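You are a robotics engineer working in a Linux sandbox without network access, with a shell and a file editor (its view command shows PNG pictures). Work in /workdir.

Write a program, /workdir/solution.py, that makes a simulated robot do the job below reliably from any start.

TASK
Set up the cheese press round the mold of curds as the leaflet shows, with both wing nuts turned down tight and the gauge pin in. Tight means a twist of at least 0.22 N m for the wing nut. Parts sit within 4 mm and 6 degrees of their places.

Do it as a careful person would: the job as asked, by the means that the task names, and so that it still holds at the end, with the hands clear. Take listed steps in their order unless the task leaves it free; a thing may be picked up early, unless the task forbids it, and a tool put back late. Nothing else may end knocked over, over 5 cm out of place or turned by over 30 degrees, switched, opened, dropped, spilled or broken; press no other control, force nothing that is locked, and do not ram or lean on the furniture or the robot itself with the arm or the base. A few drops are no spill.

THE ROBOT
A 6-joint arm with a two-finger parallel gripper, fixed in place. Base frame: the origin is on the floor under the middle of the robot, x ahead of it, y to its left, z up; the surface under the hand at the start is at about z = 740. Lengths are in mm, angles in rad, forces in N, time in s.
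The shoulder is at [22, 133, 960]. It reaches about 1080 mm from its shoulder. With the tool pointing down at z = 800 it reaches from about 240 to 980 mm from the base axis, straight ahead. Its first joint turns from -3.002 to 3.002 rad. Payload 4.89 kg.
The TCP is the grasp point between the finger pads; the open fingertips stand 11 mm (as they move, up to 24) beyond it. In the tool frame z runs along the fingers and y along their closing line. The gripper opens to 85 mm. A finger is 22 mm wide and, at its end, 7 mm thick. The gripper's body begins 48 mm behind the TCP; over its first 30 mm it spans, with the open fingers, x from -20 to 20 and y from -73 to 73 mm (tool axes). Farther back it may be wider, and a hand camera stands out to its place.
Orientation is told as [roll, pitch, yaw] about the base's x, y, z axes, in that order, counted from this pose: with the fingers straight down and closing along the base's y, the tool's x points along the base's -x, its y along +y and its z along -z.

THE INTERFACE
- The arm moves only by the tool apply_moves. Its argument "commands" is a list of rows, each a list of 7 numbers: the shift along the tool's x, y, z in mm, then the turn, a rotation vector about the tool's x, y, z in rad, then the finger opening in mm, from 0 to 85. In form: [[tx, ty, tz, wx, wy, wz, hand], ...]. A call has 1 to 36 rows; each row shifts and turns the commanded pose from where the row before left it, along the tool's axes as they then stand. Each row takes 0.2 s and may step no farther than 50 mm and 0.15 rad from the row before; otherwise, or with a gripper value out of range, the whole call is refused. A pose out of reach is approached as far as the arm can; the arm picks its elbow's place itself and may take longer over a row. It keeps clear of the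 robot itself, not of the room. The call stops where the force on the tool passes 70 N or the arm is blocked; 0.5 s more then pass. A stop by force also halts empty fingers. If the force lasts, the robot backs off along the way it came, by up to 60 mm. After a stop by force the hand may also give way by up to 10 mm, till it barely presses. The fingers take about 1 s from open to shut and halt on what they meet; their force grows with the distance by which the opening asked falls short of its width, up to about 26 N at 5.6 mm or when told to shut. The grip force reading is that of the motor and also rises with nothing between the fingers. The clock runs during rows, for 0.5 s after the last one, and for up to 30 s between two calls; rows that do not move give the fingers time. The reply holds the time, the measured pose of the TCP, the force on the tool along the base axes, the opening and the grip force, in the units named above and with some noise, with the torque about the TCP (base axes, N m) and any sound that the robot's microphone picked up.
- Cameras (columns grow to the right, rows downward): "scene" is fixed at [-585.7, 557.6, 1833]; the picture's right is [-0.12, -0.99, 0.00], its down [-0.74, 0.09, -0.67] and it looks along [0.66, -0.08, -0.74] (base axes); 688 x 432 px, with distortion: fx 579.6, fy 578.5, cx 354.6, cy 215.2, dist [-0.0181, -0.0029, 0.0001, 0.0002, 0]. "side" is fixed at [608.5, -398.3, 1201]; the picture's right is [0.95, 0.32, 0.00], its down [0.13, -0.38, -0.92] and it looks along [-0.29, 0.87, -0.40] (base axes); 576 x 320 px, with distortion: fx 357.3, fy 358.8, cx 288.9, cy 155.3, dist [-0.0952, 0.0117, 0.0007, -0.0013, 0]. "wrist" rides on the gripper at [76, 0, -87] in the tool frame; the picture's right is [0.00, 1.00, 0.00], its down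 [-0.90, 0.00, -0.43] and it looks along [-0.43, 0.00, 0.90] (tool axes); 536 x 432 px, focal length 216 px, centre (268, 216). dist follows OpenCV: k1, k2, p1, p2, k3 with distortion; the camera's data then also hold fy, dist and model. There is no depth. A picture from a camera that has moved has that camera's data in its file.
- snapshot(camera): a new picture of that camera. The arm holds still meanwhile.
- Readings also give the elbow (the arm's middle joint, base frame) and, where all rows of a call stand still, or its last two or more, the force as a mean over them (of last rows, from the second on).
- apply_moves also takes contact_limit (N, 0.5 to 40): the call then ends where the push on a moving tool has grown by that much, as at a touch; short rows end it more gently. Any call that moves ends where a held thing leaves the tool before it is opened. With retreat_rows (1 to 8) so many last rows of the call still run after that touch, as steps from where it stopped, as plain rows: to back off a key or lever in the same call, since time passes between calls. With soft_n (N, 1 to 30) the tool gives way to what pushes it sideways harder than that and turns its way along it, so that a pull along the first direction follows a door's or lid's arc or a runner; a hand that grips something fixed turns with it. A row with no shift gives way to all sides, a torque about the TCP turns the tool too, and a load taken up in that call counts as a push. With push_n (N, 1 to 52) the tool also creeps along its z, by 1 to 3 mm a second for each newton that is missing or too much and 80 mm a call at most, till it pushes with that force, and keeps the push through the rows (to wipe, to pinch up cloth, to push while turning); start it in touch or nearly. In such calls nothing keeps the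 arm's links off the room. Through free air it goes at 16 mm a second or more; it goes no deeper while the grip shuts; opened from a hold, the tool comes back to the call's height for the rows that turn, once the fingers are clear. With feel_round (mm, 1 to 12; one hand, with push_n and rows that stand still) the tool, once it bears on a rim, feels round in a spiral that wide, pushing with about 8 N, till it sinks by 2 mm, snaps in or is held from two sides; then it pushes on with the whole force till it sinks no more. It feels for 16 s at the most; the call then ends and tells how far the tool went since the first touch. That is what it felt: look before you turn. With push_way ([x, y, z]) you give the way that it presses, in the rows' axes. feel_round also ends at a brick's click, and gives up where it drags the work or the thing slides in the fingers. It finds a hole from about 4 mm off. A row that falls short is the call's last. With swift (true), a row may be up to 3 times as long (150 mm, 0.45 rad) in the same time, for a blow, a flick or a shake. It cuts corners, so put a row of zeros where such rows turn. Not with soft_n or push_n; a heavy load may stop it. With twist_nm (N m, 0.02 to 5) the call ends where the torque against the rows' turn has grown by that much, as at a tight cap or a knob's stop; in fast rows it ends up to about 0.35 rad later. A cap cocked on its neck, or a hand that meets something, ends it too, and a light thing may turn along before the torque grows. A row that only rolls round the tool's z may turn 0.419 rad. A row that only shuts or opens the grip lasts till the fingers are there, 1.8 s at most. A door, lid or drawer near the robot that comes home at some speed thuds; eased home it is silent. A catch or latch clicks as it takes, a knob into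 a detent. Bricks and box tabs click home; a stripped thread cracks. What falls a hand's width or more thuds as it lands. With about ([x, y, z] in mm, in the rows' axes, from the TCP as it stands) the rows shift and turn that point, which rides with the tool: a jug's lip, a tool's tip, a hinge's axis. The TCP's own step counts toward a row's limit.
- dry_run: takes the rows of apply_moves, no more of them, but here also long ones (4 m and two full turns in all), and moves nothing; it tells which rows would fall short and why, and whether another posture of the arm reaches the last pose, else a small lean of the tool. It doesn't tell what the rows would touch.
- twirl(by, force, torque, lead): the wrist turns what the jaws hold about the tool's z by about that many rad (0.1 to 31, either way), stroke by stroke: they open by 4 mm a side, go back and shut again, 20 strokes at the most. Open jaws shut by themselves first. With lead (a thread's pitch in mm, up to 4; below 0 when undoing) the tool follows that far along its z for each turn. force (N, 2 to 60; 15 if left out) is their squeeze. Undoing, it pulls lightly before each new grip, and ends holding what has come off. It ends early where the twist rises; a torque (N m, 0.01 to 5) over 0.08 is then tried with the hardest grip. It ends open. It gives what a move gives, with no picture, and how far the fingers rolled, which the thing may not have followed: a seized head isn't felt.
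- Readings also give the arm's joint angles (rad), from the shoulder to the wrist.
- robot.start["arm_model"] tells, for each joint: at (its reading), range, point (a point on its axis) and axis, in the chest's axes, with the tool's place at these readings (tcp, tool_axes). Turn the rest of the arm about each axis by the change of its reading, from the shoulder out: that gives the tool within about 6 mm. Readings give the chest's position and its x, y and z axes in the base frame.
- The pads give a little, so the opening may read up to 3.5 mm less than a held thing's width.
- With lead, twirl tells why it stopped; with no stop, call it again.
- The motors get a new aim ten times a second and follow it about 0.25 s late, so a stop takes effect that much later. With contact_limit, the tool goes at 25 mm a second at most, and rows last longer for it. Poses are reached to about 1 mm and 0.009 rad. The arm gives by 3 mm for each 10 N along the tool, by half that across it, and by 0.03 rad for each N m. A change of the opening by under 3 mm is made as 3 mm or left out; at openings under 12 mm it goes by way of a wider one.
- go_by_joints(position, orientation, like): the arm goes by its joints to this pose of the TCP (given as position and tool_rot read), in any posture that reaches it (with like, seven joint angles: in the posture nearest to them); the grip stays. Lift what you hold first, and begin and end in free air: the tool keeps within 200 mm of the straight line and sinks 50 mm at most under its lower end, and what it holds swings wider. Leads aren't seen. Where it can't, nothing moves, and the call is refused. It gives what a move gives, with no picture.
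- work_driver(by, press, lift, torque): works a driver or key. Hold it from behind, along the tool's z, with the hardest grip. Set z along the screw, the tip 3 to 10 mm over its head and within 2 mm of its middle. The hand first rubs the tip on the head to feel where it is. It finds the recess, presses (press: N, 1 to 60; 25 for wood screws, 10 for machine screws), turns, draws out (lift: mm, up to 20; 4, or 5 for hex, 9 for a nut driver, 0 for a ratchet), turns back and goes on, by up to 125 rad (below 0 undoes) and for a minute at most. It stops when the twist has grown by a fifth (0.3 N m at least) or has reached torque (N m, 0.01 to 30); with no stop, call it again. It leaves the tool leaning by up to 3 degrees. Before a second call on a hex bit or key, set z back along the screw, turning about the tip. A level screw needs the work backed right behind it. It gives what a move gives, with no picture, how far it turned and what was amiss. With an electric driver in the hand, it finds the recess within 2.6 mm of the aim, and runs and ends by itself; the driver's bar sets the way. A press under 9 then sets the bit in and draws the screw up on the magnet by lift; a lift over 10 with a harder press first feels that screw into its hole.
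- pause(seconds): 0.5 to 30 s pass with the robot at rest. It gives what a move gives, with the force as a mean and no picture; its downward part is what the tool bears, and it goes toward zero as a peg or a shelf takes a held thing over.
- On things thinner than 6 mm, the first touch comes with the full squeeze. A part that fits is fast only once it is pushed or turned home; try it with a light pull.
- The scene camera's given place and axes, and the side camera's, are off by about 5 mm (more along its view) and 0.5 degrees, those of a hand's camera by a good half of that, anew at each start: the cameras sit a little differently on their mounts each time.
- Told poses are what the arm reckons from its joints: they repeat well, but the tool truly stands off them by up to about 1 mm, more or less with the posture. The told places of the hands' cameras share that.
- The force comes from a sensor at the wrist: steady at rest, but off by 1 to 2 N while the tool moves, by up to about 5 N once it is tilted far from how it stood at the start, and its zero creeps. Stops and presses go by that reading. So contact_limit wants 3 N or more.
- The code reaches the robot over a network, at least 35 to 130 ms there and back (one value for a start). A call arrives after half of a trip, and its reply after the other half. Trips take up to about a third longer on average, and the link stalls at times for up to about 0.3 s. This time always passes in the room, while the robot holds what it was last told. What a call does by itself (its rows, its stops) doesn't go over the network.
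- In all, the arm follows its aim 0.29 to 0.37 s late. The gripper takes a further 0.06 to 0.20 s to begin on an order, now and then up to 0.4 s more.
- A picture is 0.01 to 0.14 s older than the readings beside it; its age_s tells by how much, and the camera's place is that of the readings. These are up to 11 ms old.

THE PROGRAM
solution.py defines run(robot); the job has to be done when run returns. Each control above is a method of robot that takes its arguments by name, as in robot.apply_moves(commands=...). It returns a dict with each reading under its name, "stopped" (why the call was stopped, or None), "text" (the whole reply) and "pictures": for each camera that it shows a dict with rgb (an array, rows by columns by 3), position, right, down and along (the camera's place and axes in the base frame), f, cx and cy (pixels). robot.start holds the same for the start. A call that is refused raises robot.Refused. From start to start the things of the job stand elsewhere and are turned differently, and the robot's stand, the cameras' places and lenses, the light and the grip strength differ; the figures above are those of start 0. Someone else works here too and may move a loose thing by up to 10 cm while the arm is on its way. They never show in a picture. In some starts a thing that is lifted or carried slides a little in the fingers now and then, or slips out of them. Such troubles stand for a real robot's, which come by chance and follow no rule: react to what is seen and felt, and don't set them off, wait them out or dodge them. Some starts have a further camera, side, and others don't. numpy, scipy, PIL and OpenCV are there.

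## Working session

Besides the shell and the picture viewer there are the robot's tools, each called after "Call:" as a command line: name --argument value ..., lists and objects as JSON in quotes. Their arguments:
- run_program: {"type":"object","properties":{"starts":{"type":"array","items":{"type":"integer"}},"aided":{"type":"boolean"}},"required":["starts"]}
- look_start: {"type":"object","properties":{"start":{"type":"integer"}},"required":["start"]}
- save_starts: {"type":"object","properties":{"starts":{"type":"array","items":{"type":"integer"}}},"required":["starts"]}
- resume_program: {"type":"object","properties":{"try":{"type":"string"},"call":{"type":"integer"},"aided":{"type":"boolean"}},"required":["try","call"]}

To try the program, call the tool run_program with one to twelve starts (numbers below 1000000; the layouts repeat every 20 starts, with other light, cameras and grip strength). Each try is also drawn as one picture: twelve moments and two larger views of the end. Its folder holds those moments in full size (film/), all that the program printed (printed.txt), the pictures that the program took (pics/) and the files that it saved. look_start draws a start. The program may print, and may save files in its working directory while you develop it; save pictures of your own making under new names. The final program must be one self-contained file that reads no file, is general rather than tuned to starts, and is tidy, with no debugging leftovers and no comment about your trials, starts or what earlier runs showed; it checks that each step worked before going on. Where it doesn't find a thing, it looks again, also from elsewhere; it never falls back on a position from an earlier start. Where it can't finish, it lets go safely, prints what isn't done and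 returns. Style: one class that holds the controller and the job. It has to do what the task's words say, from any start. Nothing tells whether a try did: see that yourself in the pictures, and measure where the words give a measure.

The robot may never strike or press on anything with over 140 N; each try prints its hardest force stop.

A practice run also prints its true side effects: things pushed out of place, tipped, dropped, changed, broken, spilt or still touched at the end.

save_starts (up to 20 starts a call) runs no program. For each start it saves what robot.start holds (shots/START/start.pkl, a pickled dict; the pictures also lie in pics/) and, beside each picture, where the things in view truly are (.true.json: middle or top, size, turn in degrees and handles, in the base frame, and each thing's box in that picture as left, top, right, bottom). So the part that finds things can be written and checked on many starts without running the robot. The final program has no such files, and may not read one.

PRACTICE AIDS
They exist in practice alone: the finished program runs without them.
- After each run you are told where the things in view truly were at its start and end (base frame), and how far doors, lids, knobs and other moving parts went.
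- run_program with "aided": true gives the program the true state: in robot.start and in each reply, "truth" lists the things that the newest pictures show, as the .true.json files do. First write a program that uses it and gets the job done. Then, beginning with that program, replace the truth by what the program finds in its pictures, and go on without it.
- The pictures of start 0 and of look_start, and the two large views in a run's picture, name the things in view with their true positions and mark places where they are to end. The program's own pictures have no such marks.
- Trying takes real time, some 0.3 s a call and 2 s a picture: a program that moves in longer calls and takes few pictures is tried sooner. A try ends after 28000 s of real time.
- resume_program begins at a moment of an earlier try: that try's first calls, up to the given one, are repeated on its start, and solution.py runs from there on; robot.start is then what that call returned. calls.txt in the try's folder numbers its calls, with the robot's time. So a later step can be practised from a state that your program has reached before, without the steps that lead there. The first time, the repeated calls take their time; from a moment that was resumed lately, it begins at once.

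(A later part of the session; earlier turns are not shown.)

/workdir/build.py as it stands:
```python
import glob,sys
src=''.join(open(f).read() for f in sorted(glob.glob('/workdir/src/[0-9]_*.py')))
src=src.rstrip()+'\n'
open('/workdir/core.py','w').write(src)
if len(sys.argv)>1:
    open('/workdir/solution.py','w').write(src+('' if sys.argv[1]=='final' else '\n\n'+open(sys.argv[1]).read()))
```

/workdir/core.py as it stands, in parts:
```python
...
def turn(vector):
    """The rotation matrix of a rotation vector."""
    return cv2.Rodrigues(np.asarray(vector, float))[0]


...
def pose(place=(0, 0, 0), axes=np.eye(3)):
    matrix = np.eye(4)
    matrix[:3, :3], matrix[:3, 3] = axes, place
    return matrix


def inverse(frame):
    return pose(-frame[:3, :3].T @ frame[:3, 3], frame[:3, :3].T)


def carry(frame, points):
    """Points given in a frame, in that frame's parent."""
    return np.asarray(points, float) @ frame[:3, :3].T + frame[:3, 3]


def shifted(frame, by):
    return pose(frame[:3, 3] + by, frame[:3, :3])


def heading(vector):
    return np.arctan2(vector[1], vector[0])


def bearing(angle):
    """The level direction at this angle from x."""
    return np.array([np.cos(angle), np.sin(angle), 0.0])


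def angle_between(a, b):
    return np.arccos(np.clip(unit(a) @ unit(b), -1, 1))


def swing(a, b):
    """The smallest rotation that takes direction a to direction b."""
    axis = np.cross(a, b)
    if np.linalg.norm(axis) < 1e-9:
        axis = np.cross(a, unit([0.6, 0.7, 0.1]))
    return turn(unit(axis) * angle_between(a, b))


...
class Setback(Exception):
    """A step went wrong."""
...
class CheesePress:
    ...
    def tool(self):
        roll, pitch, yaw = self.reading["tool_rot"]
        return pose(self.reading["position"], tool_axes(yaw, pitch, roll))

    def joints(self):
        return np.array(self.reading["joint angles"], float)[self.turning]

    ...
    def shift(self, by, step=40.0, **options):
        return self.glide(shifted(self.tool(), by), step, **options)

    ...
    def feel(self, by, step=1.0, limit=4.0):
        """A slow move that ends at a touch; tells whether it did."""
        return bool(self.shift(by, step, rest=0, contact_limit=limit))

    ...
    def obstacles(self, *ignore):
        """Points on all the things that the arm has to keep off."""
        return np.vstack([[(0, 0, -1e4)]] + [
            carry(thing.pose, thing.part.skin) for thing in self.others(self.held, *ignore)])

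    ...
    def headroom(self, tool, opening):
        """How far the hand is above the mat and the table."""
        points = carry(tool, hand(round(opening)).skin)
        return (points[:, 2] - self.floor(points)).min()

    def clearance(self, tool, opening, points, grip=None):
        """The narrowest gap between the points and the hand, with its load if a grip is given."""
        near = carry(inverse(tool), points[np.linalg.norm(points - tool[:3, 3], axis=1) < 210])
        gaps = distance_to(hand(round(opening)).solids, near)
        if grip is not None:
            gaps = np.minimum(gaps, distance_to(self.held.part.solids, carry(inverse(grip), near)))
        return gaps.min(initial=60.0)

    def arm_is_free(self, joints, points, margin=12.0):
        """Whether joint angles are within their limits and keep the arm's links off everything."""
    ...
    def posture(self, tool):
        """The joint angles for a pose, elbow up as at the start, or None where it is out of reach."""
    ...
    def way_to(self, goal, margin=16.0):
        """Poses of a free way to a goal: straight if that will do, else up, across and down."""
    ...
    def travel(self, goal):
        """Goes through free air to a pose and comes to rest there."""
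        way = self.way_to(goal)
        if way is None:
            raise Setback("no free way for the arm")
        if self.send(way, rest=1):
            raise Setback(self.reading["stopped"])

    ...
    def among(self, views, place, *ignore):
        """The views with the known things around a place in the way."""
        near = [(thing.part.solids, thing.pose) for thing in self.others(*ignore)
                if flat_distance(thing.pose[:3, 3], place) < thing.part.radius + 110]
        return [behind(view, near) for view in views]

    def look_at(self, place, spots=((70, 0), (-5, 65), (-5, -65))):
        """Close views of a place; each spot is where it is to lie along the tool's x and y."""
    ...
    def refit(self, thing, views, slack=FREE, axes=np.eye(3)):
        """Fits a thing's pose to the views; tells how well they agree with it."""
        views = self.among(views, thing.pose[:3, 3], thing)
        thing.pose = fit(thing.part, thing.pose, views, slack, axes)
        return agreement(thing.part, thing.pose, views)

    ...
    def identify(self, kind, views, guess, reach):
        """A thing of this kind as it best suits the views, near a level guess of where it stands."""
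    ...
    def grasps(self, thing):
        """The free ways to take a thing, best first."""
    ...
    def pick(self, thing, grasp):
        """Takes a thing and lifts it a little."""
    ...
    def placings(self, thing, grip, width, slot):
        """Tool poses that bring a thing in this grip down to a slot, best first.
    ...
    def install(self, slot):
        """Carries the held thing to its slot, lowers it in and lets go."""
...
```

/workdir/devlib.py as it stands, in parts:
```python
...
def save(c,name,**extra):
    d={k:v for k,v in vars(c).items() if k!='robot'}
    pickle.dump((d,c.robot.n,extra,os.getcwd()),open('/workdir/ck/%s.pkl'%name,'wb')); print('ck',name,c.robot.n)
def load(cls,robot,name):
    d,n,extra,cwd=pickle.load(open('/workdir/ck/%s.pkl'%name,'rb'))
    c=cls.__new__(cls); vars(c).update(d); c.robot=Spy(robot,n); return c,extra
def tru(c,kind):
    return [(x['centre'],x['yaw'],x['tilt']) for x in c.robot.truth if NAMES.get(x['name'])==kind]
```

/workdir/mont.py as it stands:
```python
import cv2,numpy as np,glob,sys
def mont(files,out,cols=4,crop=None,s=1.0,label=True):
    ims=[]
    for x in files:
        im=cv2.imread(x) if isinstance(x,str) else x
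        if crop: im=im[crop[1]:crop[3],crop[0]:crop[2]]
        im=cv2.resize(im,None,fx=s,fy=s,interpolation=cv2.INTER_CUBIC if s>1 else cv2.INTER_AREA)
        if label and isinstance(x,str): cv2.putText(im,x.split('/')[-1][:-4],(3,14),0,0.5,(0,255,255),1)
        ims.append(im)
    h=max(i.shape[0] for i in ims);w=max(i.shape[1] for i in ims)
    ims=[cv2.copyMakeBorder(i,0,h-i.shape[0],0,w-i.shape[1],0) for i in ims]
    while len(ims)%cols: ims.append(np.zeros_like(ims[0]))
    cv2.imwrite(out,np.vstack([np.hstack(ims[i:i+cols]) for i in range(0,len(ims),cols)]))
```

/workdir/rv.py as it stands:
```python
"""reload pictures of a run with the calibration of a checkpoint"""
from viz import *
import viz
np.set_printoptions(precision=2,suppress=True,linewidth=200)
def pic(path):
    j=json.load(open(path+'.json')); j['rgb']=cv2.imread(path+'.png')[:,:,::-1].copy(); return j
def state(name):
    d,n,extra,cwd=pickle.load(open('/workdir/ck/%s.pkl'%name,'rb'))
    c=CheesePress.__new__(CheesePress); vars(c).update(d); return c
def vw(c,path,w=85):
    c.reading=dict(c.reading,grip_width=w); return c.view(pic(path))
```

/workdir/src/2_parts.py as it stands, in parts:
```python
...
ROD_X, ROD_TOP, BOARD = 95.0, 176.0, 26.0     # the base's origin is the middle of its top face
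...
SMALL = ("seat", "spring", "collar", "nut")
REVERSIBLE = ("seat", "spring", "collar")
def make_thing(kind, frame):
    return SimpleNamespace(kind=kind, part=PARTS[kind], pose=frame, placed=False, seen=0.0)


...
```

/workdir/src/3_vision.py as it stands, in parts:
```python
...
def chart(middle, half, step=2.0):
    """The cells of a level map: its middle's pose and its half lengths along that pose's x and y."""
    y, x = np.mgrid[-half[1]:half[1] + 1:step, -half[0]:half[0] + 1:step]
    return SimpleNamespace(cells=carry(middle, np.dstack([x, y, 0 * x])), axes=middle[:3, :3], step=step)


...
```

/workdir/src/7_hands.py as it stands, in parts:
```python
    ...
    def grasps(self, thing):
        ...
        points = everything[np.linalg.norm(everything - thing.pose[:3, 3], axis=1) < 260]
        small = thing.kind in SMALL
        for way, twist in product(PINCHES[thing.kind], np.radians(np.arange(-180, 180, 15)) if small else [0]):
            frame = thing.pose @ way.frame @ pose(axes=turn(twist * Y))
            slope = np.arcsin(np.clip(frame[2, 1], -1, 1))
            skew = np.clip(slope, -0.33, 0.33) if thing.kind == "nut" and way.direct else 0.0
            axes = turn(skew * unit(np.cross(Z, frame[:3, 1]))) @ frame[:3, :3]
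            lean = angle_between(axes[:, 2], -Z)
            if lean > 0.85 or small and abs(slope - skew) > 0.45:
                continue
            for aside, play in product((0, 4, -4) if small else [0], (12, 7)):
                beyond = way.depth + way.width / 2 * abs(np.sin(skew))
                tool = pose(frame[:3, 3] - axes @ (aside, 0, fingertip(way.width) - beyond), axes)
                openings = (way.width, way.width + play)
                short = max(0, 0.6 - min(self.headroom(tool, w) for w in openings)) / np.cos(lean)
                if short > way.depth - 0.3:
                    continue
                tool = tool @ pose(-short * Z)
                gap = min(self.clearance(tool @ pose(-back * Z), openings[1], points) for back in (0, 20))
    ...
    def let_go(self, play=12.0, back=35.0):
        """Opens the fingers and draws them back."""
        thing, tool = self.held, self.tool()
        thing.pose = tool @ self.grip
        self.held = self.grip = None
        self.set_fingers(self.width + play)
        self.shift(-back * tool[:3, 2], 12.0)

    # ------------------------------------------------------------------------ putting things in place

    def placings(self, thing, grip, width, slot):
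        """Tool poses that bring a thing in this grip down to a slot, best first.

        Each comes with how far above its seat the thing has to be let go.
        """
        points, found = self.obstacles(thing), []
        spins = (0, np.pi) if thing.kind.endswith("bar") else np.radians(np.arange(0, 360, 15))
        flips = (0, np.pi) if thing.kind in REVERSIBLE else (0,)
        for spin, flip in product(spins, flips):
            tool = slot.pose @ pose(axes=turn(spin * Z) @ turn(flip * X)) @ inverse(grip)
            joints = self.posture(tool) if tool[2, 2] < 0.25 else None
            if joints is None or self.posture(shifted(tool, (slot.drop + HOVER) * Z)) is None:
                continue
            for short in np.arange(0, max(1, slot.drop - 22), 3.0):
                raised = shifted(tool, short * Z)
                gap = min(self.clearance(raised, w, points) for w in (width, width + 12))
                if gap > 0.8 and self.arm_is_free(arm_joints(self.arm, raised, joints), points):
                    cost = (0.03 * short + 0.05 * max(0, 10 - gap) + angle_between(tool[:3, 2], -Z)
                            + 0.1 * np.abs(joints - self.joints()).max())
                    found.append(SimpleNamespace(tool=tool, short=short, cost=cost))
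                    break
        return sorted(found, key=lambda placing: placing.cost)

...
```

```bash
cd /workdir && cat > t4.py <<'EOF'
import sys; sys.path.insert(0,"/workdir")
from devlib import *
def slot(c,kind,guides,at,z,drop):
    p=np.array(at,float); p[2]=c.base.pose[2,3]+z
    return SimpleNamespace(pose=pose(p,turn(Z*heading(c.base.pose[:3,0]))),drop=drop,guides=guides)
def rod(c,side): return make_thing('rod',c.base.pose@pose([side*ROD_X,0,ROD_TOP]))
def nominal(c):
    for k,z in (('press bar',100),('seat',112),('spring',132),('top bar',154),('collar',164)):
        for t,s in zip([t for t in c.things if t.kind==k],(0,) if 'bar' in k else (1,-1)):
            t.pose=c.base.pose@pose([s*ROD_X,0,z])
def run(robot):
    c,_=load(CheesePress,robot,'collar_2'); nominal(c)
    try:
        for t,side in zip([t for t in c.things if t.kind=='nut'],(1,-1)):
            views=c.look_at(t.pose[:3,3])
            n=c.identify('nut',c.among(views,t.pose[:3,3],t),pose(t.pose[:3,3]),6); t.pose=n.pose
            print('nut',n.seen,n.evidence,t.pose[:3,3],'axis z',t.pose[2,2],'roll',np.degrees(np.arcsin(t.pose[2,0])))
            r=rod(c,side); s=slot(c,'nut',[r],r.pose[:3,3],ROD_TOP+10.5-4,4)
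            for g in c.grasps(t):
                if g.direct and g.tool[:3,0]@t.pose[:3,2]>0 and c.placings(t,inverse(g.tool)@t.pose,g.width,s): break
            print('grasp',g.tool[:3,3],g.tool[:3,2],g.width,g.opening,round(g.cost,2))
            c.pick(t,g); print('width',c.width); c.install(s); t.placed=True
            a=c.refit(t,c.look_at(t.pose[:3,3],((0,55),(0,-55))))
            print(t.kind,round(a,2),'rel',carry(inverse(c.base.pose),t.pose[:3,3]),'tilt',np.degrees(angle_between(t.pose[:3,2],Z)).round(1),tru(c,t.kind))
            save(c,'nut%d_2'%side)
    except Setback as e: print('SETBACK',e)
EOF
python3 build.py t4.py
```

```text
(no output)
```

Call:
resume_program --try "015_start2" --call 377 --aided true

```text
start 2: the program ran to its end; ended at 720 s after 52 calls; force stops 0; side effects: cheese nut is still touched; picture: runs/016_start2/film.png
truly, at the start (base frame, mm): cheese press base middle [573.0, 582.0, 853.0], turned 133.0 degrees; whey dish middle [406.0, 760.0, 763.0], turned -45.0 degrees; curd mold middle [265.0, 803.0, 784.0], turned -45.0 degrees; follower disc middle [293.0, 654.0, 766.0], turned -45.0 degrees; pusher block middle [179.0, 679.0, 771.0], turned -32.0 degrees; press bar middle [374.0, 492.0, 760.0], turned -18.0 degrees; top bar middle [802.0, 421.0, 758.0], turned -45.0 degrees; spring seat middle [626.0, 173.0, 744.0], turned 2.0 degrees; press spring middle [781.0, 365.0, 768.0], turned -108.0 degrees; brass collar middle [780.0, 274.0, 756.0], turned -148.0 degrees; spring seat middle [589.0, 308.0, 756.0], turned -68.0 degrees; press spring middle [542.0, 292.0, 768.0], turned 157.0 degrees; brass collar middle [621.0, 233.0, 756.0], turned 60.0 degrees; gauge pin middle [707.0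, 205.0, 792.0], turned -45.0 degrees; wing nut middle [663.0, 304.0, 760.0], turned 31.0 degrees; wing nut middle [694.0, 447.0, 760.0], turned -142.0 degrees
truly, at the end (base frame, mm): cheese press base middle [573.0, 583.0, 853.0], turned 133.0 degrees; whey dish middle [572.0, 582.0, 790.0], turned -110.0 degrees; curd mold middle [571.0, 582.0, 815.0], turned -98.0 degrees; follower disc middle [571.0, 584.0, 837.0], turned -83.0 degrees; pusher block middle [572.0, 584.0, 851.0], turned -88.0 degrees; press bar middle [573.0, 582.0, 878.0], turned -47.0 degrees; top bar middle [572.0, 583.0, 932.0], turned -47.0 degrees; spring seat middle [637.0, 514.0, 890.0], turned 5.0 degrees; press spring middle [637.0, 513.0, 910.0], turned -98.0 degrees; brass collar middle [637.0, 514.0, 942.0], turned -107.0 degrees; spring seat middle [508.0, 652.0, 890.0], turned -66.0 degrees; press spring middle [508.0, 653.0, 910.0], turned 103.0 degrees; brass collar middle [508.0, 653.0, 942.0], turned 44.0 degrees; gauge pin middle [707.0, 205.0, 792.0], turned -45.0 degrees; wing nut middle [638.0, 513.0, 961.0], turned -173.0 degrees; wing nut middle [697.0, 448.0, 764.0], turned -136.0 degrees
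nut 0.5485932036193367 59.49510624873445 [664.8  306.23 759.77] axis z -0.011201024095036441 roll -14.901313549161527
grasp [666.67 303.06 775.34] [-0.01  0.01 -1.  ] 42 54 1.54
width 41.2
nut 0.63 rel [ 95.04   0.03 182.89] tilt 1.8 [([638.0, 513.0, 961.0], -173.0, 0), ([695.0, 448.0, 761.0], -142.0, 90)]
ck nut1_2 416
nut 0.5670234026226396 64.88508152549952 [695.04 447.33 761.79] axis z 0.03845278604748023 roll 12.287811541279515
grasp [698.47 443.02 777.46] [-0.18  0.23 -0.95] 42 49 3.67
SETBACK the nut is not properly between the fingers
```

```bash
cd /workdir && cut -c1-175 runs/016_start2/log.txt | sed 's/{"joints.*//'; ls runs/016_start2/pics
```

```text
  #378 apply n=17  t=628 p=[714.4 352.6 864. ] r=[ 0.   0.1 43.1] F=[0.1 0.4 1.2] M=[-0.06  0.02  0.02] w=85.2 g=0 j6=-0.44  
  #379 snap wrist
  #380 apply n=4  t=630 p=[703.3 252.8 865. ] r=[ 0.1 -0.2 43.1] F=[0.2 1.2 0.6] M=[-0.19  0.05 -0.01] w=85.2 g=0 j6=-0.57  
  #381 snap wrist
  #382 apply n=5  t=632 p=[614.7 348.6 864.4] r=[ 0.1 -0.1 43.1] F=[ 0.9  0.1 -0.5] M=[-0.01  0.12  0.  ] w=85.2 g=0 j6=-0.40  
  #383 snap wrist
  #384 apply n=13  t=637 p=[667.2 302.1 815.4] r=[  0.2  -0.6 120.6] F=[0.3 1.  1.1] M=[-0.15  0.04  0.01] w=54.4 g=0 j6=-1.85  
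  #385 snap wrist
pre nut 0.5488622729487072 [ 0.05  0.32 -0.  ]
  #386 apply n=11 {'contact_limit': 5.0} t=640 p=[667.  303.3 784.9] r=[  0.2  -0.6 120.6] F=[0.5 1.6 0.5] M=[-0.22  0.08  0.02] w=54.4 g=0 j6=-1.84  
  #387 apply n=2  t=641 p=[666.2 303.4 782. ] r=[  0.1  -0.6 120.6] F=[0.5 1.1 1. ] M=[-0.17  0.07  0.01] w=54.4 g=0 j6=-1.84  
  #388 apply n=2  t=642 p=[667.4 303.3 782.1] r=[  0.1  -0.6 120.6] F=[0.7 1.  1.1] M=[-0.16  0.11  0.01] w=54.4 g=0 j6=-1.84  
  #389 apply n=7 {'contact_limit': 4.0} t=644 p=[666.6 303.7 775.4] r=[  0.1  -0.6 120.6] F=[0.7 1.  0.8] M=[-0.14  0.11  0.02] w=54.4 g=0 j6=-1.84  
  #390 apply n=3  t=646 p=[666.7 303.8 775.6] r=[  0.1  -0.6 120.6] F=[0.8 1.4 0.5] M=[-0.18  0.1   0.01] w=41.2 g=39 j6=-1.84  {'mean force': [0.71, 1.06, 0.68], "joints allo
  #391 apply n=4  t=648 p=[666.7 303.2 805.4] r=[  0.1  -0.6 120.6] F=[ 0.4  0.8 -0.1] M=[-0.12  0.07 -0.01] w=41.2 g=39 j6=-1.84  
  #392 apply n=35  t=656 p=[643.4 498.7 993.4] r=[-110.2   89.7 -172.7] F=[4.1 1.9 0.4] M=[-0.11 -0.01  0.7 ] w=41.2 g=39 j6=-0.00  
  #393 snap wrist
grip nut 0.5477247325189497 [-0.81  0.04  0.78] [-0.32  3.45 -0.04]
guide rod 0.41951046249426854 [ 0.12 -1.91 -0.  ]
  #394 apply n=2  t=658 p=[644.8 497.8 977.4] r=[-11.8  87.2 -73.8] F=[3.7 1.8 0.7] M=[-0.13  0.    0.65] w=41.2 g=39 j6=0.17  
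  #395 apply n=2  t=659 p=[645.2 496.5 977.2] r=[-11.7  87.2 -73.7] F=[3.7 1.8 0.4] M=[-0.11  0.03  0.64] w=41.2 g=39 j6=0.17  
  #396 apply n=2  t=660 p=[644.3 497.  972.9] r=[ -4.8  86.9 -66.9] F=[4.3 2.3 0.3] M=[-0.11  0.04  0.75] w=41.2 g=39 j6=0.19  
  #397 apply n=2  t=661 p=[645.7 497.3 971.5] r=[ -4.9  86.9 -66.9] F=[3.9 1.9 0.6] M=[-0.14  0.03  0.67] w=41.2 g=40 j6=0.19  
  #398 apply n=10 {'contact_limit': 4.0} t=663 p=[645.7 497.4 968. ] r=[ -4.7  86.9 -66.7] F=[4.3 1.5 1.2] M=[-0.1   0.03  0.69] w=41.2 g=39 j6=0.19 stopped in row 7: the forc
tap nut [0. 0. 0.] True 1.3320405730984248
  #399 apply n=1  t=664 p=[645.8 497.  972.2] r=[ -4.7  86.8 -66.7] F=[ 4.4  2.3 -0.4] M=[0.   0.08 0.76] w=41.2 g=39 j6=0.19  
  #400 apply n=2  t=665 p=[643.3 496.9 971.9] r=[ -4.5  86.9 -66.6] F=[ 4.5  1.9 -0.1] M=[-0.04  0.07  0.74] w=41.2 g=39 j6=0.19  
  #401 apply n=2  t=666 p=[644.6 497.4 972. ] r=[ -4.9  86.9 -66.9] F=[4.4 2.5 0.1] M=[-0.1   0.04  0.77] w=41.2 g=39 j6=0.19  
  #402 apply n=10 {'contact_limit': 4.0} t=668 p=[644.8 497.3 967.9] r=[ -4.7  86.9 -66.7] F=[4.  2.2 1.3] M=[-0.12  0.03  0.68] w=41.2 g=39 j6=0.19 stopped in row 7: the forc
tap nut [-1.  0.  0.] True 1.4320405730984476
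  #403 apply n=1  t=669 p=[644.8 497.5 972.5] r=[ -4.7  86.8 -66.7] F=[4.3 2.1 0.4] M=[-0.11  0.04  0.73] w=41.2 g=39 j6=0.19  
  #404 apply n=2  t=670 p=[644.5 496.4 971.8] r=[-12.   87.2 -74. ] F=[3.8 2.2 0. ] M=[-0.05  0.05  0.67] w=41.2 g=39 j6=0.17  
  #405 apply n=10 {'contact_limit': 4.0} t=672 p=[644.7 496.2 967.6] r=[-11.3  87.2 -73.3] F=[4.3 2.1 1.1] M=[-0.09  0.04  0.71] w=41.2 g=39 j6=0.17 stopped in row 7: the forc
tap nut [ 0. -1.  0.] True 1.732040573098402
  #406 apply n=1  t=673 p=[644.7 496.1 972.2] r=[-11.9  87.2 -73.9] F=[ 4.6  2.1 -0.2] M=[-0.05  0.06  0.74] w=41.2 g=39 j6=0.17  
  #407 apply n=2  t=674 p=[645.7 498.2 971.9] r=[-10.9  86.5 -72.9] F=[4.2 1.4 0.2] M=[-0.1   0.06  0.68] w=41.2 g=39 j6=0.22  
  #408 apply n=2  t=676 p=[644.7 498.5 971.8] r=[-12.2  87.2 -74.2] F=[4.3 1.8 0.2] M=[-0.07  0.04  0.72] w=41.2 g=39 j6=0.18  
  #409 apply n=10 {'contact_limit': 4.0} t=678 p=[644.4 499.2 966.6] r=[-11.5  87.2 -73.5] F=[4.  2.9 0.3] M=[-0.11  0.02  0.64] w=41.2 g=37 j6=0.18 stopped in row 8: the forc
tap nut [0. 1. 0.] True 2.732040573098402
  #410 apply n=3  t=679 p=[644.3 499.1 966.7] r=[-10.9  87.2 -73. ] F=[5.3 4.6 0.6] M=[-0.13  0.    0.67] w=41.2 g=38 j6=0.17  {'mean force': [5.04, 4.35, 0.52], "joints allow
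down nut True 0.0 1.3679594269016206 [0.74 2.55 0.32]
  #411 apply n=3  t=681 p=[643.9 498.1 966.6] r=[-10.8  87.2 -72.9] F=[4.1 2.  0.7] M=[-0.12  0.02  0.72] w=52.8 g=0 j6=0.17  {'mean force': [4.28, 2.28, 0.7], "joints allow a
  #412 apply n=4  t=682 p=[660.6 466.6 968.8] r=[-10.9  87.2 -73. ] F=[3.5 2.9 0. ] M=[-0.04  0.09  0.69] w=52.8 g=0 j6=0.15  
  #413 apply n=19  t=687 p=[ 673.4  473.8 1066.7] r=[-0.3 -0.1 43.1] F=[0.3 0.9 0.1] M=[-0.14  0.06  0.  ] w=84.8 g=0 j6=-0.27  
  #414 snap wrist
  #415 apply n=4  t=689 p=[ 599.2  553.9 1067.4] r=[ 0.2  0.1 43. ] F=[0.7 1.1 0.1] M=[-0.15  0.1   0.  ] w=84.8 g=0 j6=-0.13  
  #416 snap wrist
  #417 apply n=11  t=693 p=[745.5 495.  864.9] r=[-0.1  0.1 43. ] F=[-0.1  0.6  0.9] M=[-0.09 -0.01  0.02] w=84.8 g=0 j6=-0.28  
  #418 snap wrist
  #419 apply n=10  t=696 p=[735.2 395.7 864.9] r=[ 0.  -0.1 43.1] F=[0.  0.8 0.6] M=[-0.11  0.02  0.02] w=84.8 g=0 j6=-0.39  
  #420 snap wrist
  #421 apply n=12  t=699 p=[646.7 402.2 864.6] r=[  0.    0.1 129. ] F=[0.4 0.9 0. ] M=[-0.13  0.07  0.01] w=84.8 g=0 j6=-1.84  
  #422 snap wrist
  #423 apply n=31  t=711 p=[705.1 434.1 815.4] r=[  0.1  17.4 -51.5] F=[1.6 1.5 0.7] M=[-0.25  0.21  0.1 ] w=48.8 g=0 j6=1.22  
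  #424 snap wrist
pre nut 0.5183064148831709 [-0.4   0.02 -0.01]
  #425 apply n=11 {'contact_limit': 5.0} t=714 p=[699.8 440.9 786.6] r=[  0.1  17.4 -51.5] F=[0.9 1.6 0.9] M=[-0.25  0.12  0.08] w=48.8 g=0 j6=1.23  
  #426 apply n=2  t=715 p=[699.1 442.3 783.7] r=[  0.1  17.4 -52. ] F=[0.6 1.6 1.1] M=[-0.26  0.07  0.06] w=48.8 g=0 j6=1.24  
  #427 apply n=2  t=716 p=[699.9 441.  783.8] r=[  0.1  17.4 -52. ] F=[0.6 2.  1.2] M=[-0.34  0.08  0.07] w=48.8 g=0 j6=1.23  
  #428 apply n=7 {'contact_limit': 4.0} t=718 p=[698.2 443.  777.3] r=[  0.1  17.4 -52. ] F=[0.6 2.  0.6] M=[-0.31  0.08  0.07] w=48.8 g=0 j6=1.24  
  #429 apply n=3  t=720 p=[698.5 443.  778.5] r=[  0.3  17.4 -52. ] F=[1.3 1.4 2.8] M=[-0.2   0.09  0.06] w=33.2 g=0 j6=1.24  {'mean force': [1.08, 1.69, 2.16], "joints allow 
425_wrist.json
425_wrist.png
427_wrist.json
427_wrist.png
429_wrist.json
429_wrist.png
431_wrist.json
431_wrist.png
433_wrist.json
433_wrist.png
442_wrist.json
442_wrist.png
464_wrist.json
464_wrist.png
466_wrist.json
466_wrist.png
468_wrist.json
468_wrist.png
470_wrist.json
470_wrist.png
472_wrist.json
472_wrist.png
474_wrist.json
474_wrist.png
```

View /workdir/runs/016_start2/film.png

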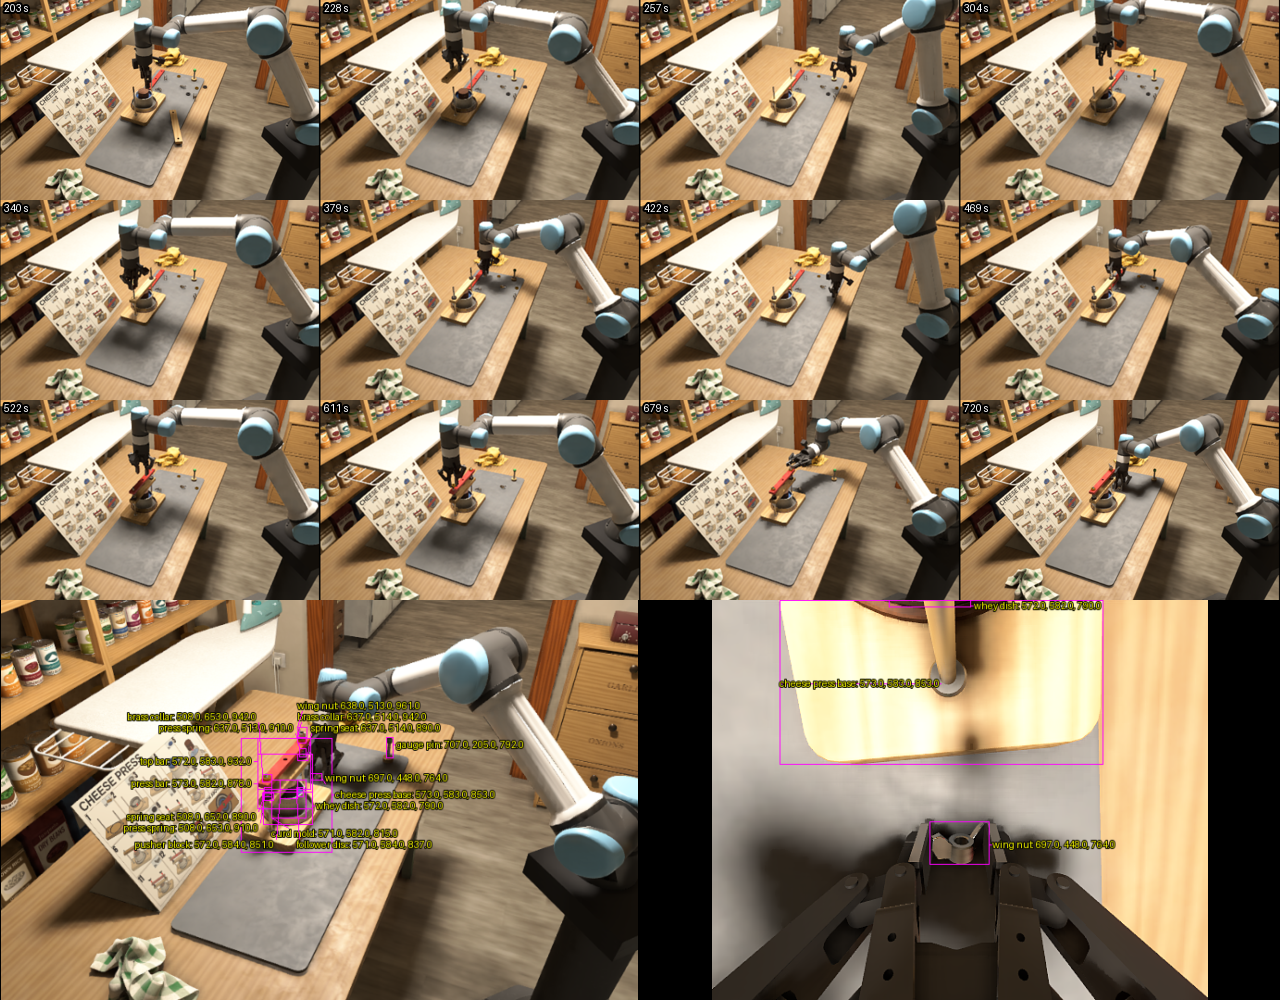

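```bash
cd /workdir && wc -l runs/016_start2/calls.txt; sed -n '1,3p;376,381p;414,420p' runs/016_start2/calls.txt | cut -c1-150
```

```text
429 runs/016_start2/calls.txt
1 2.3 s apply_moves
2 2.4 s snapshot
3 4.6 s apply_moves
376 622.8 s apply_moves
377 622.9 s snapshot
378 628.4 s apply_moves
379 628.5 s snapshot
380 630.1 s apply_moves
381 630.2 s snapshot
414 687.1 s snapshot
415 688.8 s apply_moves
416 688.8 s snapshot
417 692.8 s apply_moves
418 692.9 s snapshot
419 696.0 s apply_moves
420 696.1 s snapshot
```

```bash
cd /workdir && python3 -c "
from mont import mont
mont(['runs/016_start2/pics/%d_wrist.png'%i for i in (431,433,442,464)],'/tmp/m.png',2,s=1.3)"
```

```text
(no output)
```

View /tmp/m.png

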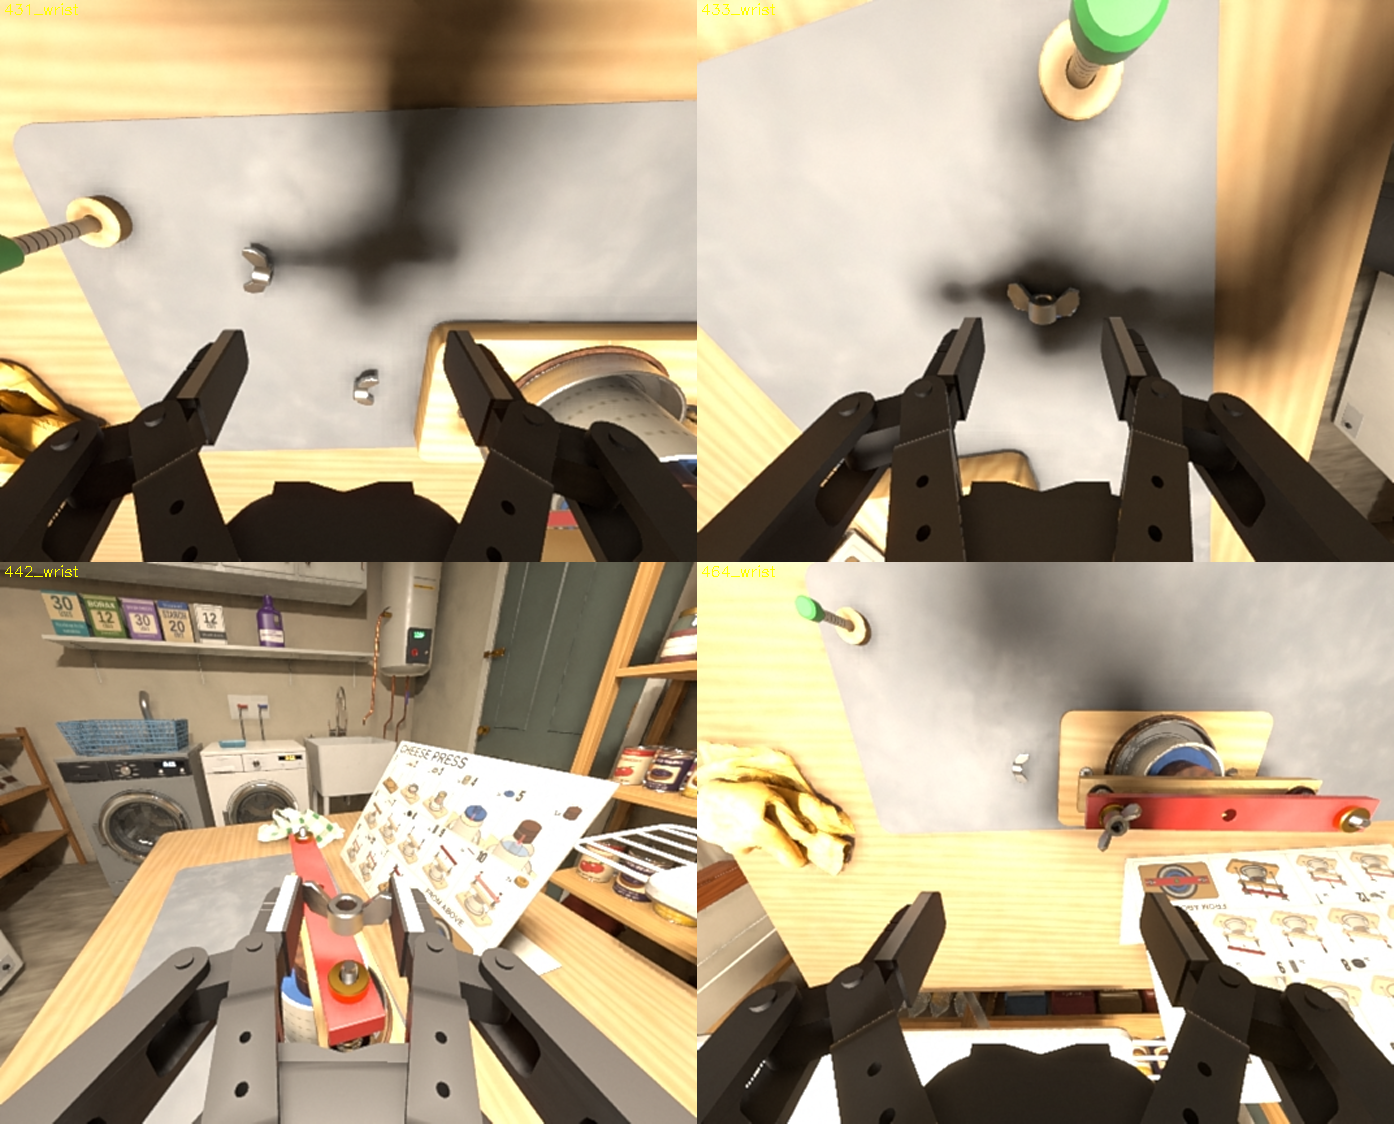

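```bash
cd /workdir && python3 - <<'EOF'
import re
s=open('src/7_hands.py').read()
s=s.replace("""            if lean > 0.85 or small and abs(slope - skew) > 0.45:
                continue
""","""            lying_nut = thing.kind == "nut" and way.direct and thing.pose[2, 2] < 0.5
            if lean > (0.14 if lying_nut else 0.85) or small and abs(slope - skew) > 0.45:
                continue
            if lying_nut:
                axes = swing(axes[:, 2], -Z) @ axes
""")
s=s.replace("""    # ------------------------------------------------------------------------ putting things in place
""","""    def lay_aside(self):
        \"\"\"Lays the held thing on a free spot of the mat, where it is easy to take again.\"\"\"
        thing, points = self.held, self.obstacles()
        now = self.tool() @ self.grip
        axis = now[:3, 2]
        upright = axis[2] > 0.8 or axis[2] < -0.8 and thing.kind in REVERSIBLE or thing.kind not in SMALL
        axes = swing(axis, Z * np.sign(axis[2]) if upright else axis * (1, 1, 0)) @ now[:3, :3]
        margin = min(thing.part.radius + 25, 140)
        spots = chart(self.mat.pose, (420 - margin, 160 - margin), 20.0).cells.reshape(-1, 3)
        room = cKDTree(points[:, :2]).query(spots[:, :2])[0] - thing.part.radius
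        merit = np.minimum(room, 70) - 0.03 * np.linalg.norm(spots - now[:3, 3], axis=1)
        for spot, swerve in product(spots[np.argsort(-merit)[:30]], (0, 0.8, -0.8, 1.6, -1.6, 2.4, -2.4, 3.1)):
            front = (axes @ inverse(self.grip)[:3, :3])[:, 0] if upright else axes[:, 2]
            laid = pose(spot, turn((heading(-spot) - heading(front) + swerve) * Z) @ axes)
            tool = shifted(laid, (spot[2] - carry(laid, thing.part.skin)[:, 2].min()) * Z) @ inverse(self.grip)
            over = shifted(tool, (10 + max(0, -self.headroom(tool, self.width))) * Z)
            if (self.clearance(tool, self.width + 12, points, self.grip) > 8
                    and self.arm_is_free(self.posture(tool), points) and self.way_to(over)):
                self.travel(over)
                self.feel(-16 * Z)
                self.shift(Z)
                return self.let_go()
        raise Setback(f"no free spot for the {thing.kind}")

    # ------------------------------------------------------------------------ putting things in place
""")
open('src/7_hands.py','w').write(s)
EOF
cat > t5.py <<'EOF'
import sys; sys.path.insert(0,"/workdir")
from devlib import *
def slot(c,kind,guides,at,z,drop):
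    p=np.array(at,float); p[2]=c.base.pose[2,3]+z
    return SimpleNamespace(pose=pose(p,turn(Z*heading(c.base.pose[:3,0]))),drop=drop,guides=guides)
def rod(c,side): return make_thing('rod',c.base.pose@pose([side*ROD_X,0,ROD_TOP]))
def run(robot):
    c,_=load(CheesePress,robot,'nut1_2')
    try:
        t=[t for t in c.things if t.kind=='nut'][1]; side=-1
        for k in range(3):
            views=c.look_at(t.pose[:3,3])
            n=c.identify('nut',c.among(views,t.pose[:3,3],t),pose(t.pose[:3,3]),6); t.pose=n.pose
            print('nut',n.seen,n.evidence,t.pose[:3,3],'axis z',t.pose[2,2],'roll',np.degrees(np.arcsin(t.pose[2,0])))
            r=rod(c,side); s=slot(c,'nut',[r],r.pose[:3,3],ROD_TOP+10.5-4,4)
            G=list(c.grasps(t))
            D=[g for g in G if g.direct and g.tool[:3,0]@t.pose[:3,2]>0 and c.placings(t,inverse(g.tool)@t.pose,g.width,s)]
            g=(D or G)[0]
            print('grasp',bool(D),g.tool[:3,3],g.tool[:3,2],g.width,g.opening,round(g.cost,2))
            c.pick(t,g); print('width',c.width)
            if D: break
            c.lay_aside()
        save(c,'nut2held_2')
        c.install(s); t.placed=True
        a=c.refit(t,c.look_at(t.pose[:3,3],((0,55),(0,-55))))
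        print(t.kind,round(a,2),'rel',carry(inverse(c.base.pose),t.pose[:3,3]),'tilt',np.degrees(angle_between(t.pose[:3,2],Z)).round(1),tru(c,t.kind))
        save(c,'nut2_2')
    except Setback as e: print('SETBACK',e)
EOF
python3 build.py t5.py
```

```text
(no output)
```

Call:
resume_program --try "016_start2" --call 416 --aided true

```text
start 2: the program crashed; ended at 804 s after 56 calls; force stops 0; side effects: none; picture: runs/017_start2/film.png
truly, at the start (base frame, mm): cheese press base middle [573.0, 582.0, 853.0], turned 133.0 degrees; whey dish middle [406.0, 760.0, 763.0], turned -45.0 degrees; curd mold middle [265.0, 803.0, 784.0], turned -45.0 degrees; follower disc middle [293.0, 654.0, 766.0], turned -45.0 degrees; pusher block middle [179.0, 679.0, 771.0], turned -32.0 degrees; press bar middle [374.0, 492.0, 760.0], turned -18.0 degrees; top bar middle [802.0, 421.0, 758.0], turned -45.0 degrees; spring seat middle [626.0, 173.0, 744.0], turned 2.0 degrees; press spring middle [781.0, 365.0, 768.0], turned -108.0 degrees; brass collar middle [780.0, 274.0, 756.0], turned -148.0 degrees; spring seat middle [589.0, 308.0, 756.0], turned -68.0 degrees; press spring middle [542.0, 292.0, 768.0], turned 157.0 degrees; brass collar middle [621.0, 233.0, 756.0], turned 60.0 degrees; gauge pin middle [707.0, 205.0, 792.0], turned -45.0 degrees; wing nut middle [663.0, 304.0, 760.0], turned 31.0 degrees; wing nut middle [694.0, 447.0, 760.0], turned -142.0 degrees
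truly, at the end (base frame, mm): cheese press base middle [573.0, 583.0, 853.0], turned 133.0 degrees; whey dish middle [572.0, 582.0, 790.0], turned -110.0 degrees; curd mold middle [571.0, 582.0, 815.0], turned -98.0 degrees; follower disc middle [571.0, 584.0, 837.0], turned -83.0 degrees; pusher block middle [572.0, 584.0, 851.0], turned -88.0 degrees; press bar middle [573.0, 582.0, 878.0], turned -47.0 degrees; top bar middle [572.0, 583.0, 932.0], turned -47.0 degrees; spring seat middle [637.0, 514.0, 890.0], turned 5.0 degrees; press spring middle [637.0, 513.0, 910.0], turned -98.0 degrees; brass collar middle [637.0, 514.0, 942.0], turned -107.0 degrees; spring seat middle [508.0, 652.0, 890.0], turned -66.0 degrees; press spring middle [508.0, 653.0, 910.0], turned 103.0 degrees; brass collar middle [508.0, 653.0, 942.0], turned 44.0 degrees; gauge pin middle [707.0, 205.0, 792.0], turned -45.0 degrees; wing nut middle [638.0, 513.0, 961.0], turned -173.0 degrees; wing nut middle [732.0, 413.0, 761.0], turned -62.0 degrees
nut 0.5741038395899223 66.57376574219644 [695.14 447.43 762.31] axis z 0.018905523201985342 roll 13.767099610597505
grasp False [700.43 447.94 780.56] [-0.2  -0.13 -0.97] 15 27 0.59
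width 16.4
nut 0.5326235126569371 56.21546074336563 [732.37 412.74 761.51] axis z -0.05407922712842239 roll 8.352631985062207
grasp False [734.8  411.73 780.33] [-0.02  0.13 -0.99] 15 27 0.2
width 16.8
nut 0.5597738033822421 64.97446873034045 [733.34 412.11 760.9 ] axis z -0.049648527913211705 roll 3.831979593685634
grasp False [734.07 413.97 779.8 ] [ 0.08 -0.03 -1.  ] 15 27 0.16
width 16.0
ck nut2held_2 472
Traceback (most recent call last):
  File "solution.py", line 1109, in run
    c.install(s); t.placed=True
    ~~~~~~~~~^^^
  File "solution.py", line 1049, in install
    placings = self.placings(thing, self.grip, self.width, slot)
  File "solution.py", line 1005, in placings
    spins = (0, np.pi) if thing.kind.endswith("bar") else np.radians(np.arange(0, 360, 15))
                          ^^^^^^^^^^
AttributeError: 'NoneType' object has no attribute 'kind'
```

```bash
cd /workdir && cat > /tmp/d1.py <<'EOF'
import sys; sys.path.insert(0,'/workdir')
from rv import *
import time
c=state('nut2held_2')
t=[t for t in c.things if t.kind=='nut'][1]
print(t.pose)
p=c.base.pose@pose([-ROD_X,0,ROD_TOP+6.5]); s=SimpleNamespace(pose=p,drop=4)
t0=time.time(); G=list(c.grasps(t)); print(len(G),time.time()-t0)
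for g in G:
    if g.direct: print(g.tool[:3,3],g.tool[:3,0]@t.pose[:3,2],round(g.cost,2),len(c.placings(t,inverse(g.tool)@t.pose,g.width,s)))
pts=c.obstacles(t)
for a in range(0,360,15):
    w=bearing(np.radians(a)); tool=pose(p[:3,3]-15*w+3*Z,np.c_[Z,np.cross(w,Z),w])
    j=c.posture(tool)
    print(a,None if j is None else j.round(2),j is not None and c.arm_is_free(j,pts),c.clearance(tool,54,pts).round(1))
EOF
python3 /tmp/d1.py
```

```text
[[  0.5   -0.03  -0.87 732.94]
 [ -0.87   0.05  -0.5  412.84]
 [  0.06   1.    -0.   761.5 ]
 [  0.     0.     0.     1.  ]]
52 1.150315284729004
[729.91 411.09 776.82] 0.999999735195702 1.1 0
[733.38 413.09 776.82] 0.999999735195702 1.22 0
[726.44 409.1  776.82] 0.999999735195702 1.22 0
[729.91 411.09 776.82] 0.999999735195702 1.25 0
[733.38 413.09 776.82] 0.999999735195702 1.37 0
[726.44 409.1  776.82] 0.999999735195702 1.37 0
0 None False 14.5
15 None False 14.5
30 None False 13.1
45 None False 14.0
60 None False 6.5
75 None False 6.5
90 None False 5.5
105 None False 5.5
120 None False -16.1
135 [0.47 1.15 0.6  0.18 0.31 0.  ] False -33.3
150 None False -6.1
165 None False 5.5
180 None False 5.5
195 None False 6.5
210 None False 6.5
225 None False 8.5
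240 None False 13.5
255 None False 14.0
270 None False 14.5
285 None False 14.5
300 None False 13.7
315 None False 13.5
330 None False 14.5
345 None False 14.5
```

```bash
cd /workdir && sed -i 's/g.direct and g.tool\[:3,0\]@t.pose\[:3,2\]>0 and/g.direct and/' t5.py && python3 - <<'EOF'
s=open('/workdir/src/7_hands.py').read()
s=s.replace("""                            + 0.1 * np.abs(joints - self.joints()).max())""","""                            + 0.1 * np.abs(joints - self.joints()).max() + np.cos(joints[4]) ** 2)""")
open('/workdir/src/7_hands.py','w').write(s)
EOF
python3 build.py t5.py
```

```text
(no output)
```

Call:
resume_program --try "016_start2" --call 416 --aided true

```text
start 2: the program ran to its end; ended at 752 s after 35 calls; force stops 0; side effects: none; picture: runs/018_start2/film.png
truly, at the start (base frame, mm): cheese press base middle [573.0, 582.0, 853.0], turned 133.0 degrees; whey dish middle [406.0, 760.0, 763.0], turned -45.0 degrees; curd mold middle [265.0, 803.0, 784.0], turned -45.0 degrees; follower disc middle [293.0, 654.0, 766.0], turned -45.0 degrees; pusher block middle [179.0, 679.0, 771.0], turned -32.0 degrees; press bar middle [374.0, 492.0, 760.0], turned -18.0 degrees; top bar middle [802.0, 421.0, 758.0], turned -45.0 degrees; spring seat middle [626.0, 173.0, 744.0], turned 2.0 degrees; press spring middle [781.0, 365.0, 768.0], turned -108.0 degrees; brass collar middle [780.0, 274.0, 756.0], turned -148.0 degrees; spring seat middle [589.0, 308.0, 756.0], turned -68.0 degrees; press spring middle [542.0, 292.0, 768.0], turned 157.0 degrees; brass collar middle [621.0, 233.0, 756.0], turned 60.0 degrees; gauge pin middle [707.0, 205.0, 792.0], turned -45.0 degrees; wing nut middle [663.0, 304.0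, 760.0], turned 31.0 degrees; wing nut middle [694.0, 447.0, 760.0], turned -142.0 degrees
truly, at the end (base frame, mm): cheese press base middle [573.0, 583.0, 853.0], turned 133.0 degrees; whey dish middle [572.0, 582.0, 790.0], turned -110.0 degrees; curd mold middle [571.0, 583.0, 815.0], turned -98.0 degrees; follower disc middle [571.0, 584.0, 837.0], turned -83.0 degrees; pusher block middle [572.0, 584.0, 851.0], turned -88.0 degrees; press bar middle [573.0, 582.0, 878.0], turned -47.0 degrees; top bar middle [572.0, 583.0, 932.0], turned -47.0 degrees; spring seat middle [637.0, 514.0, 890.0], turned 5.0 degrees; press spring middle [637.0, 513.0, 910.0], turned -98.0 degrees; brass collar middle [637.0, 514.0, 942.0], turned -107.0 degrees; spring seat middle [508.0, 653.0, 890.0], turned -66.0 degrees; press spring middle [508.0, 653.0, 910.0], turned 103.0 degrees; brass collar middle [508.0, 653.0, 942.0], turned 44.0 degrees; gauge pin middle [707.0, 205.0, 792.0], turned -45.0 degrees; wing nut middle [638.0, 513.0, 961.0], turned -173.0 degrees; wing nut middle [508.0, 652.0, 961.0], turned 147.0 degrees
nut 0.578781912372384 67.55009514462739 [695.14 447.6  762.07] axis z 0.03188138031001779 roll 12.803306868587322
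grasp True [692.99 450.36 775.21] [ 0. -0. -1.] 42 54 1.48
width 41.6
ck nut2held_2 430
nut 0.58 rel [-95.02   0.17 182.72] tilt 1.1 [([638.0, 513.0, 961.0], -173.0, 0), ([508.0, 652.0, 961.0], 147.0, 0)]
ck nut2_2 451
```

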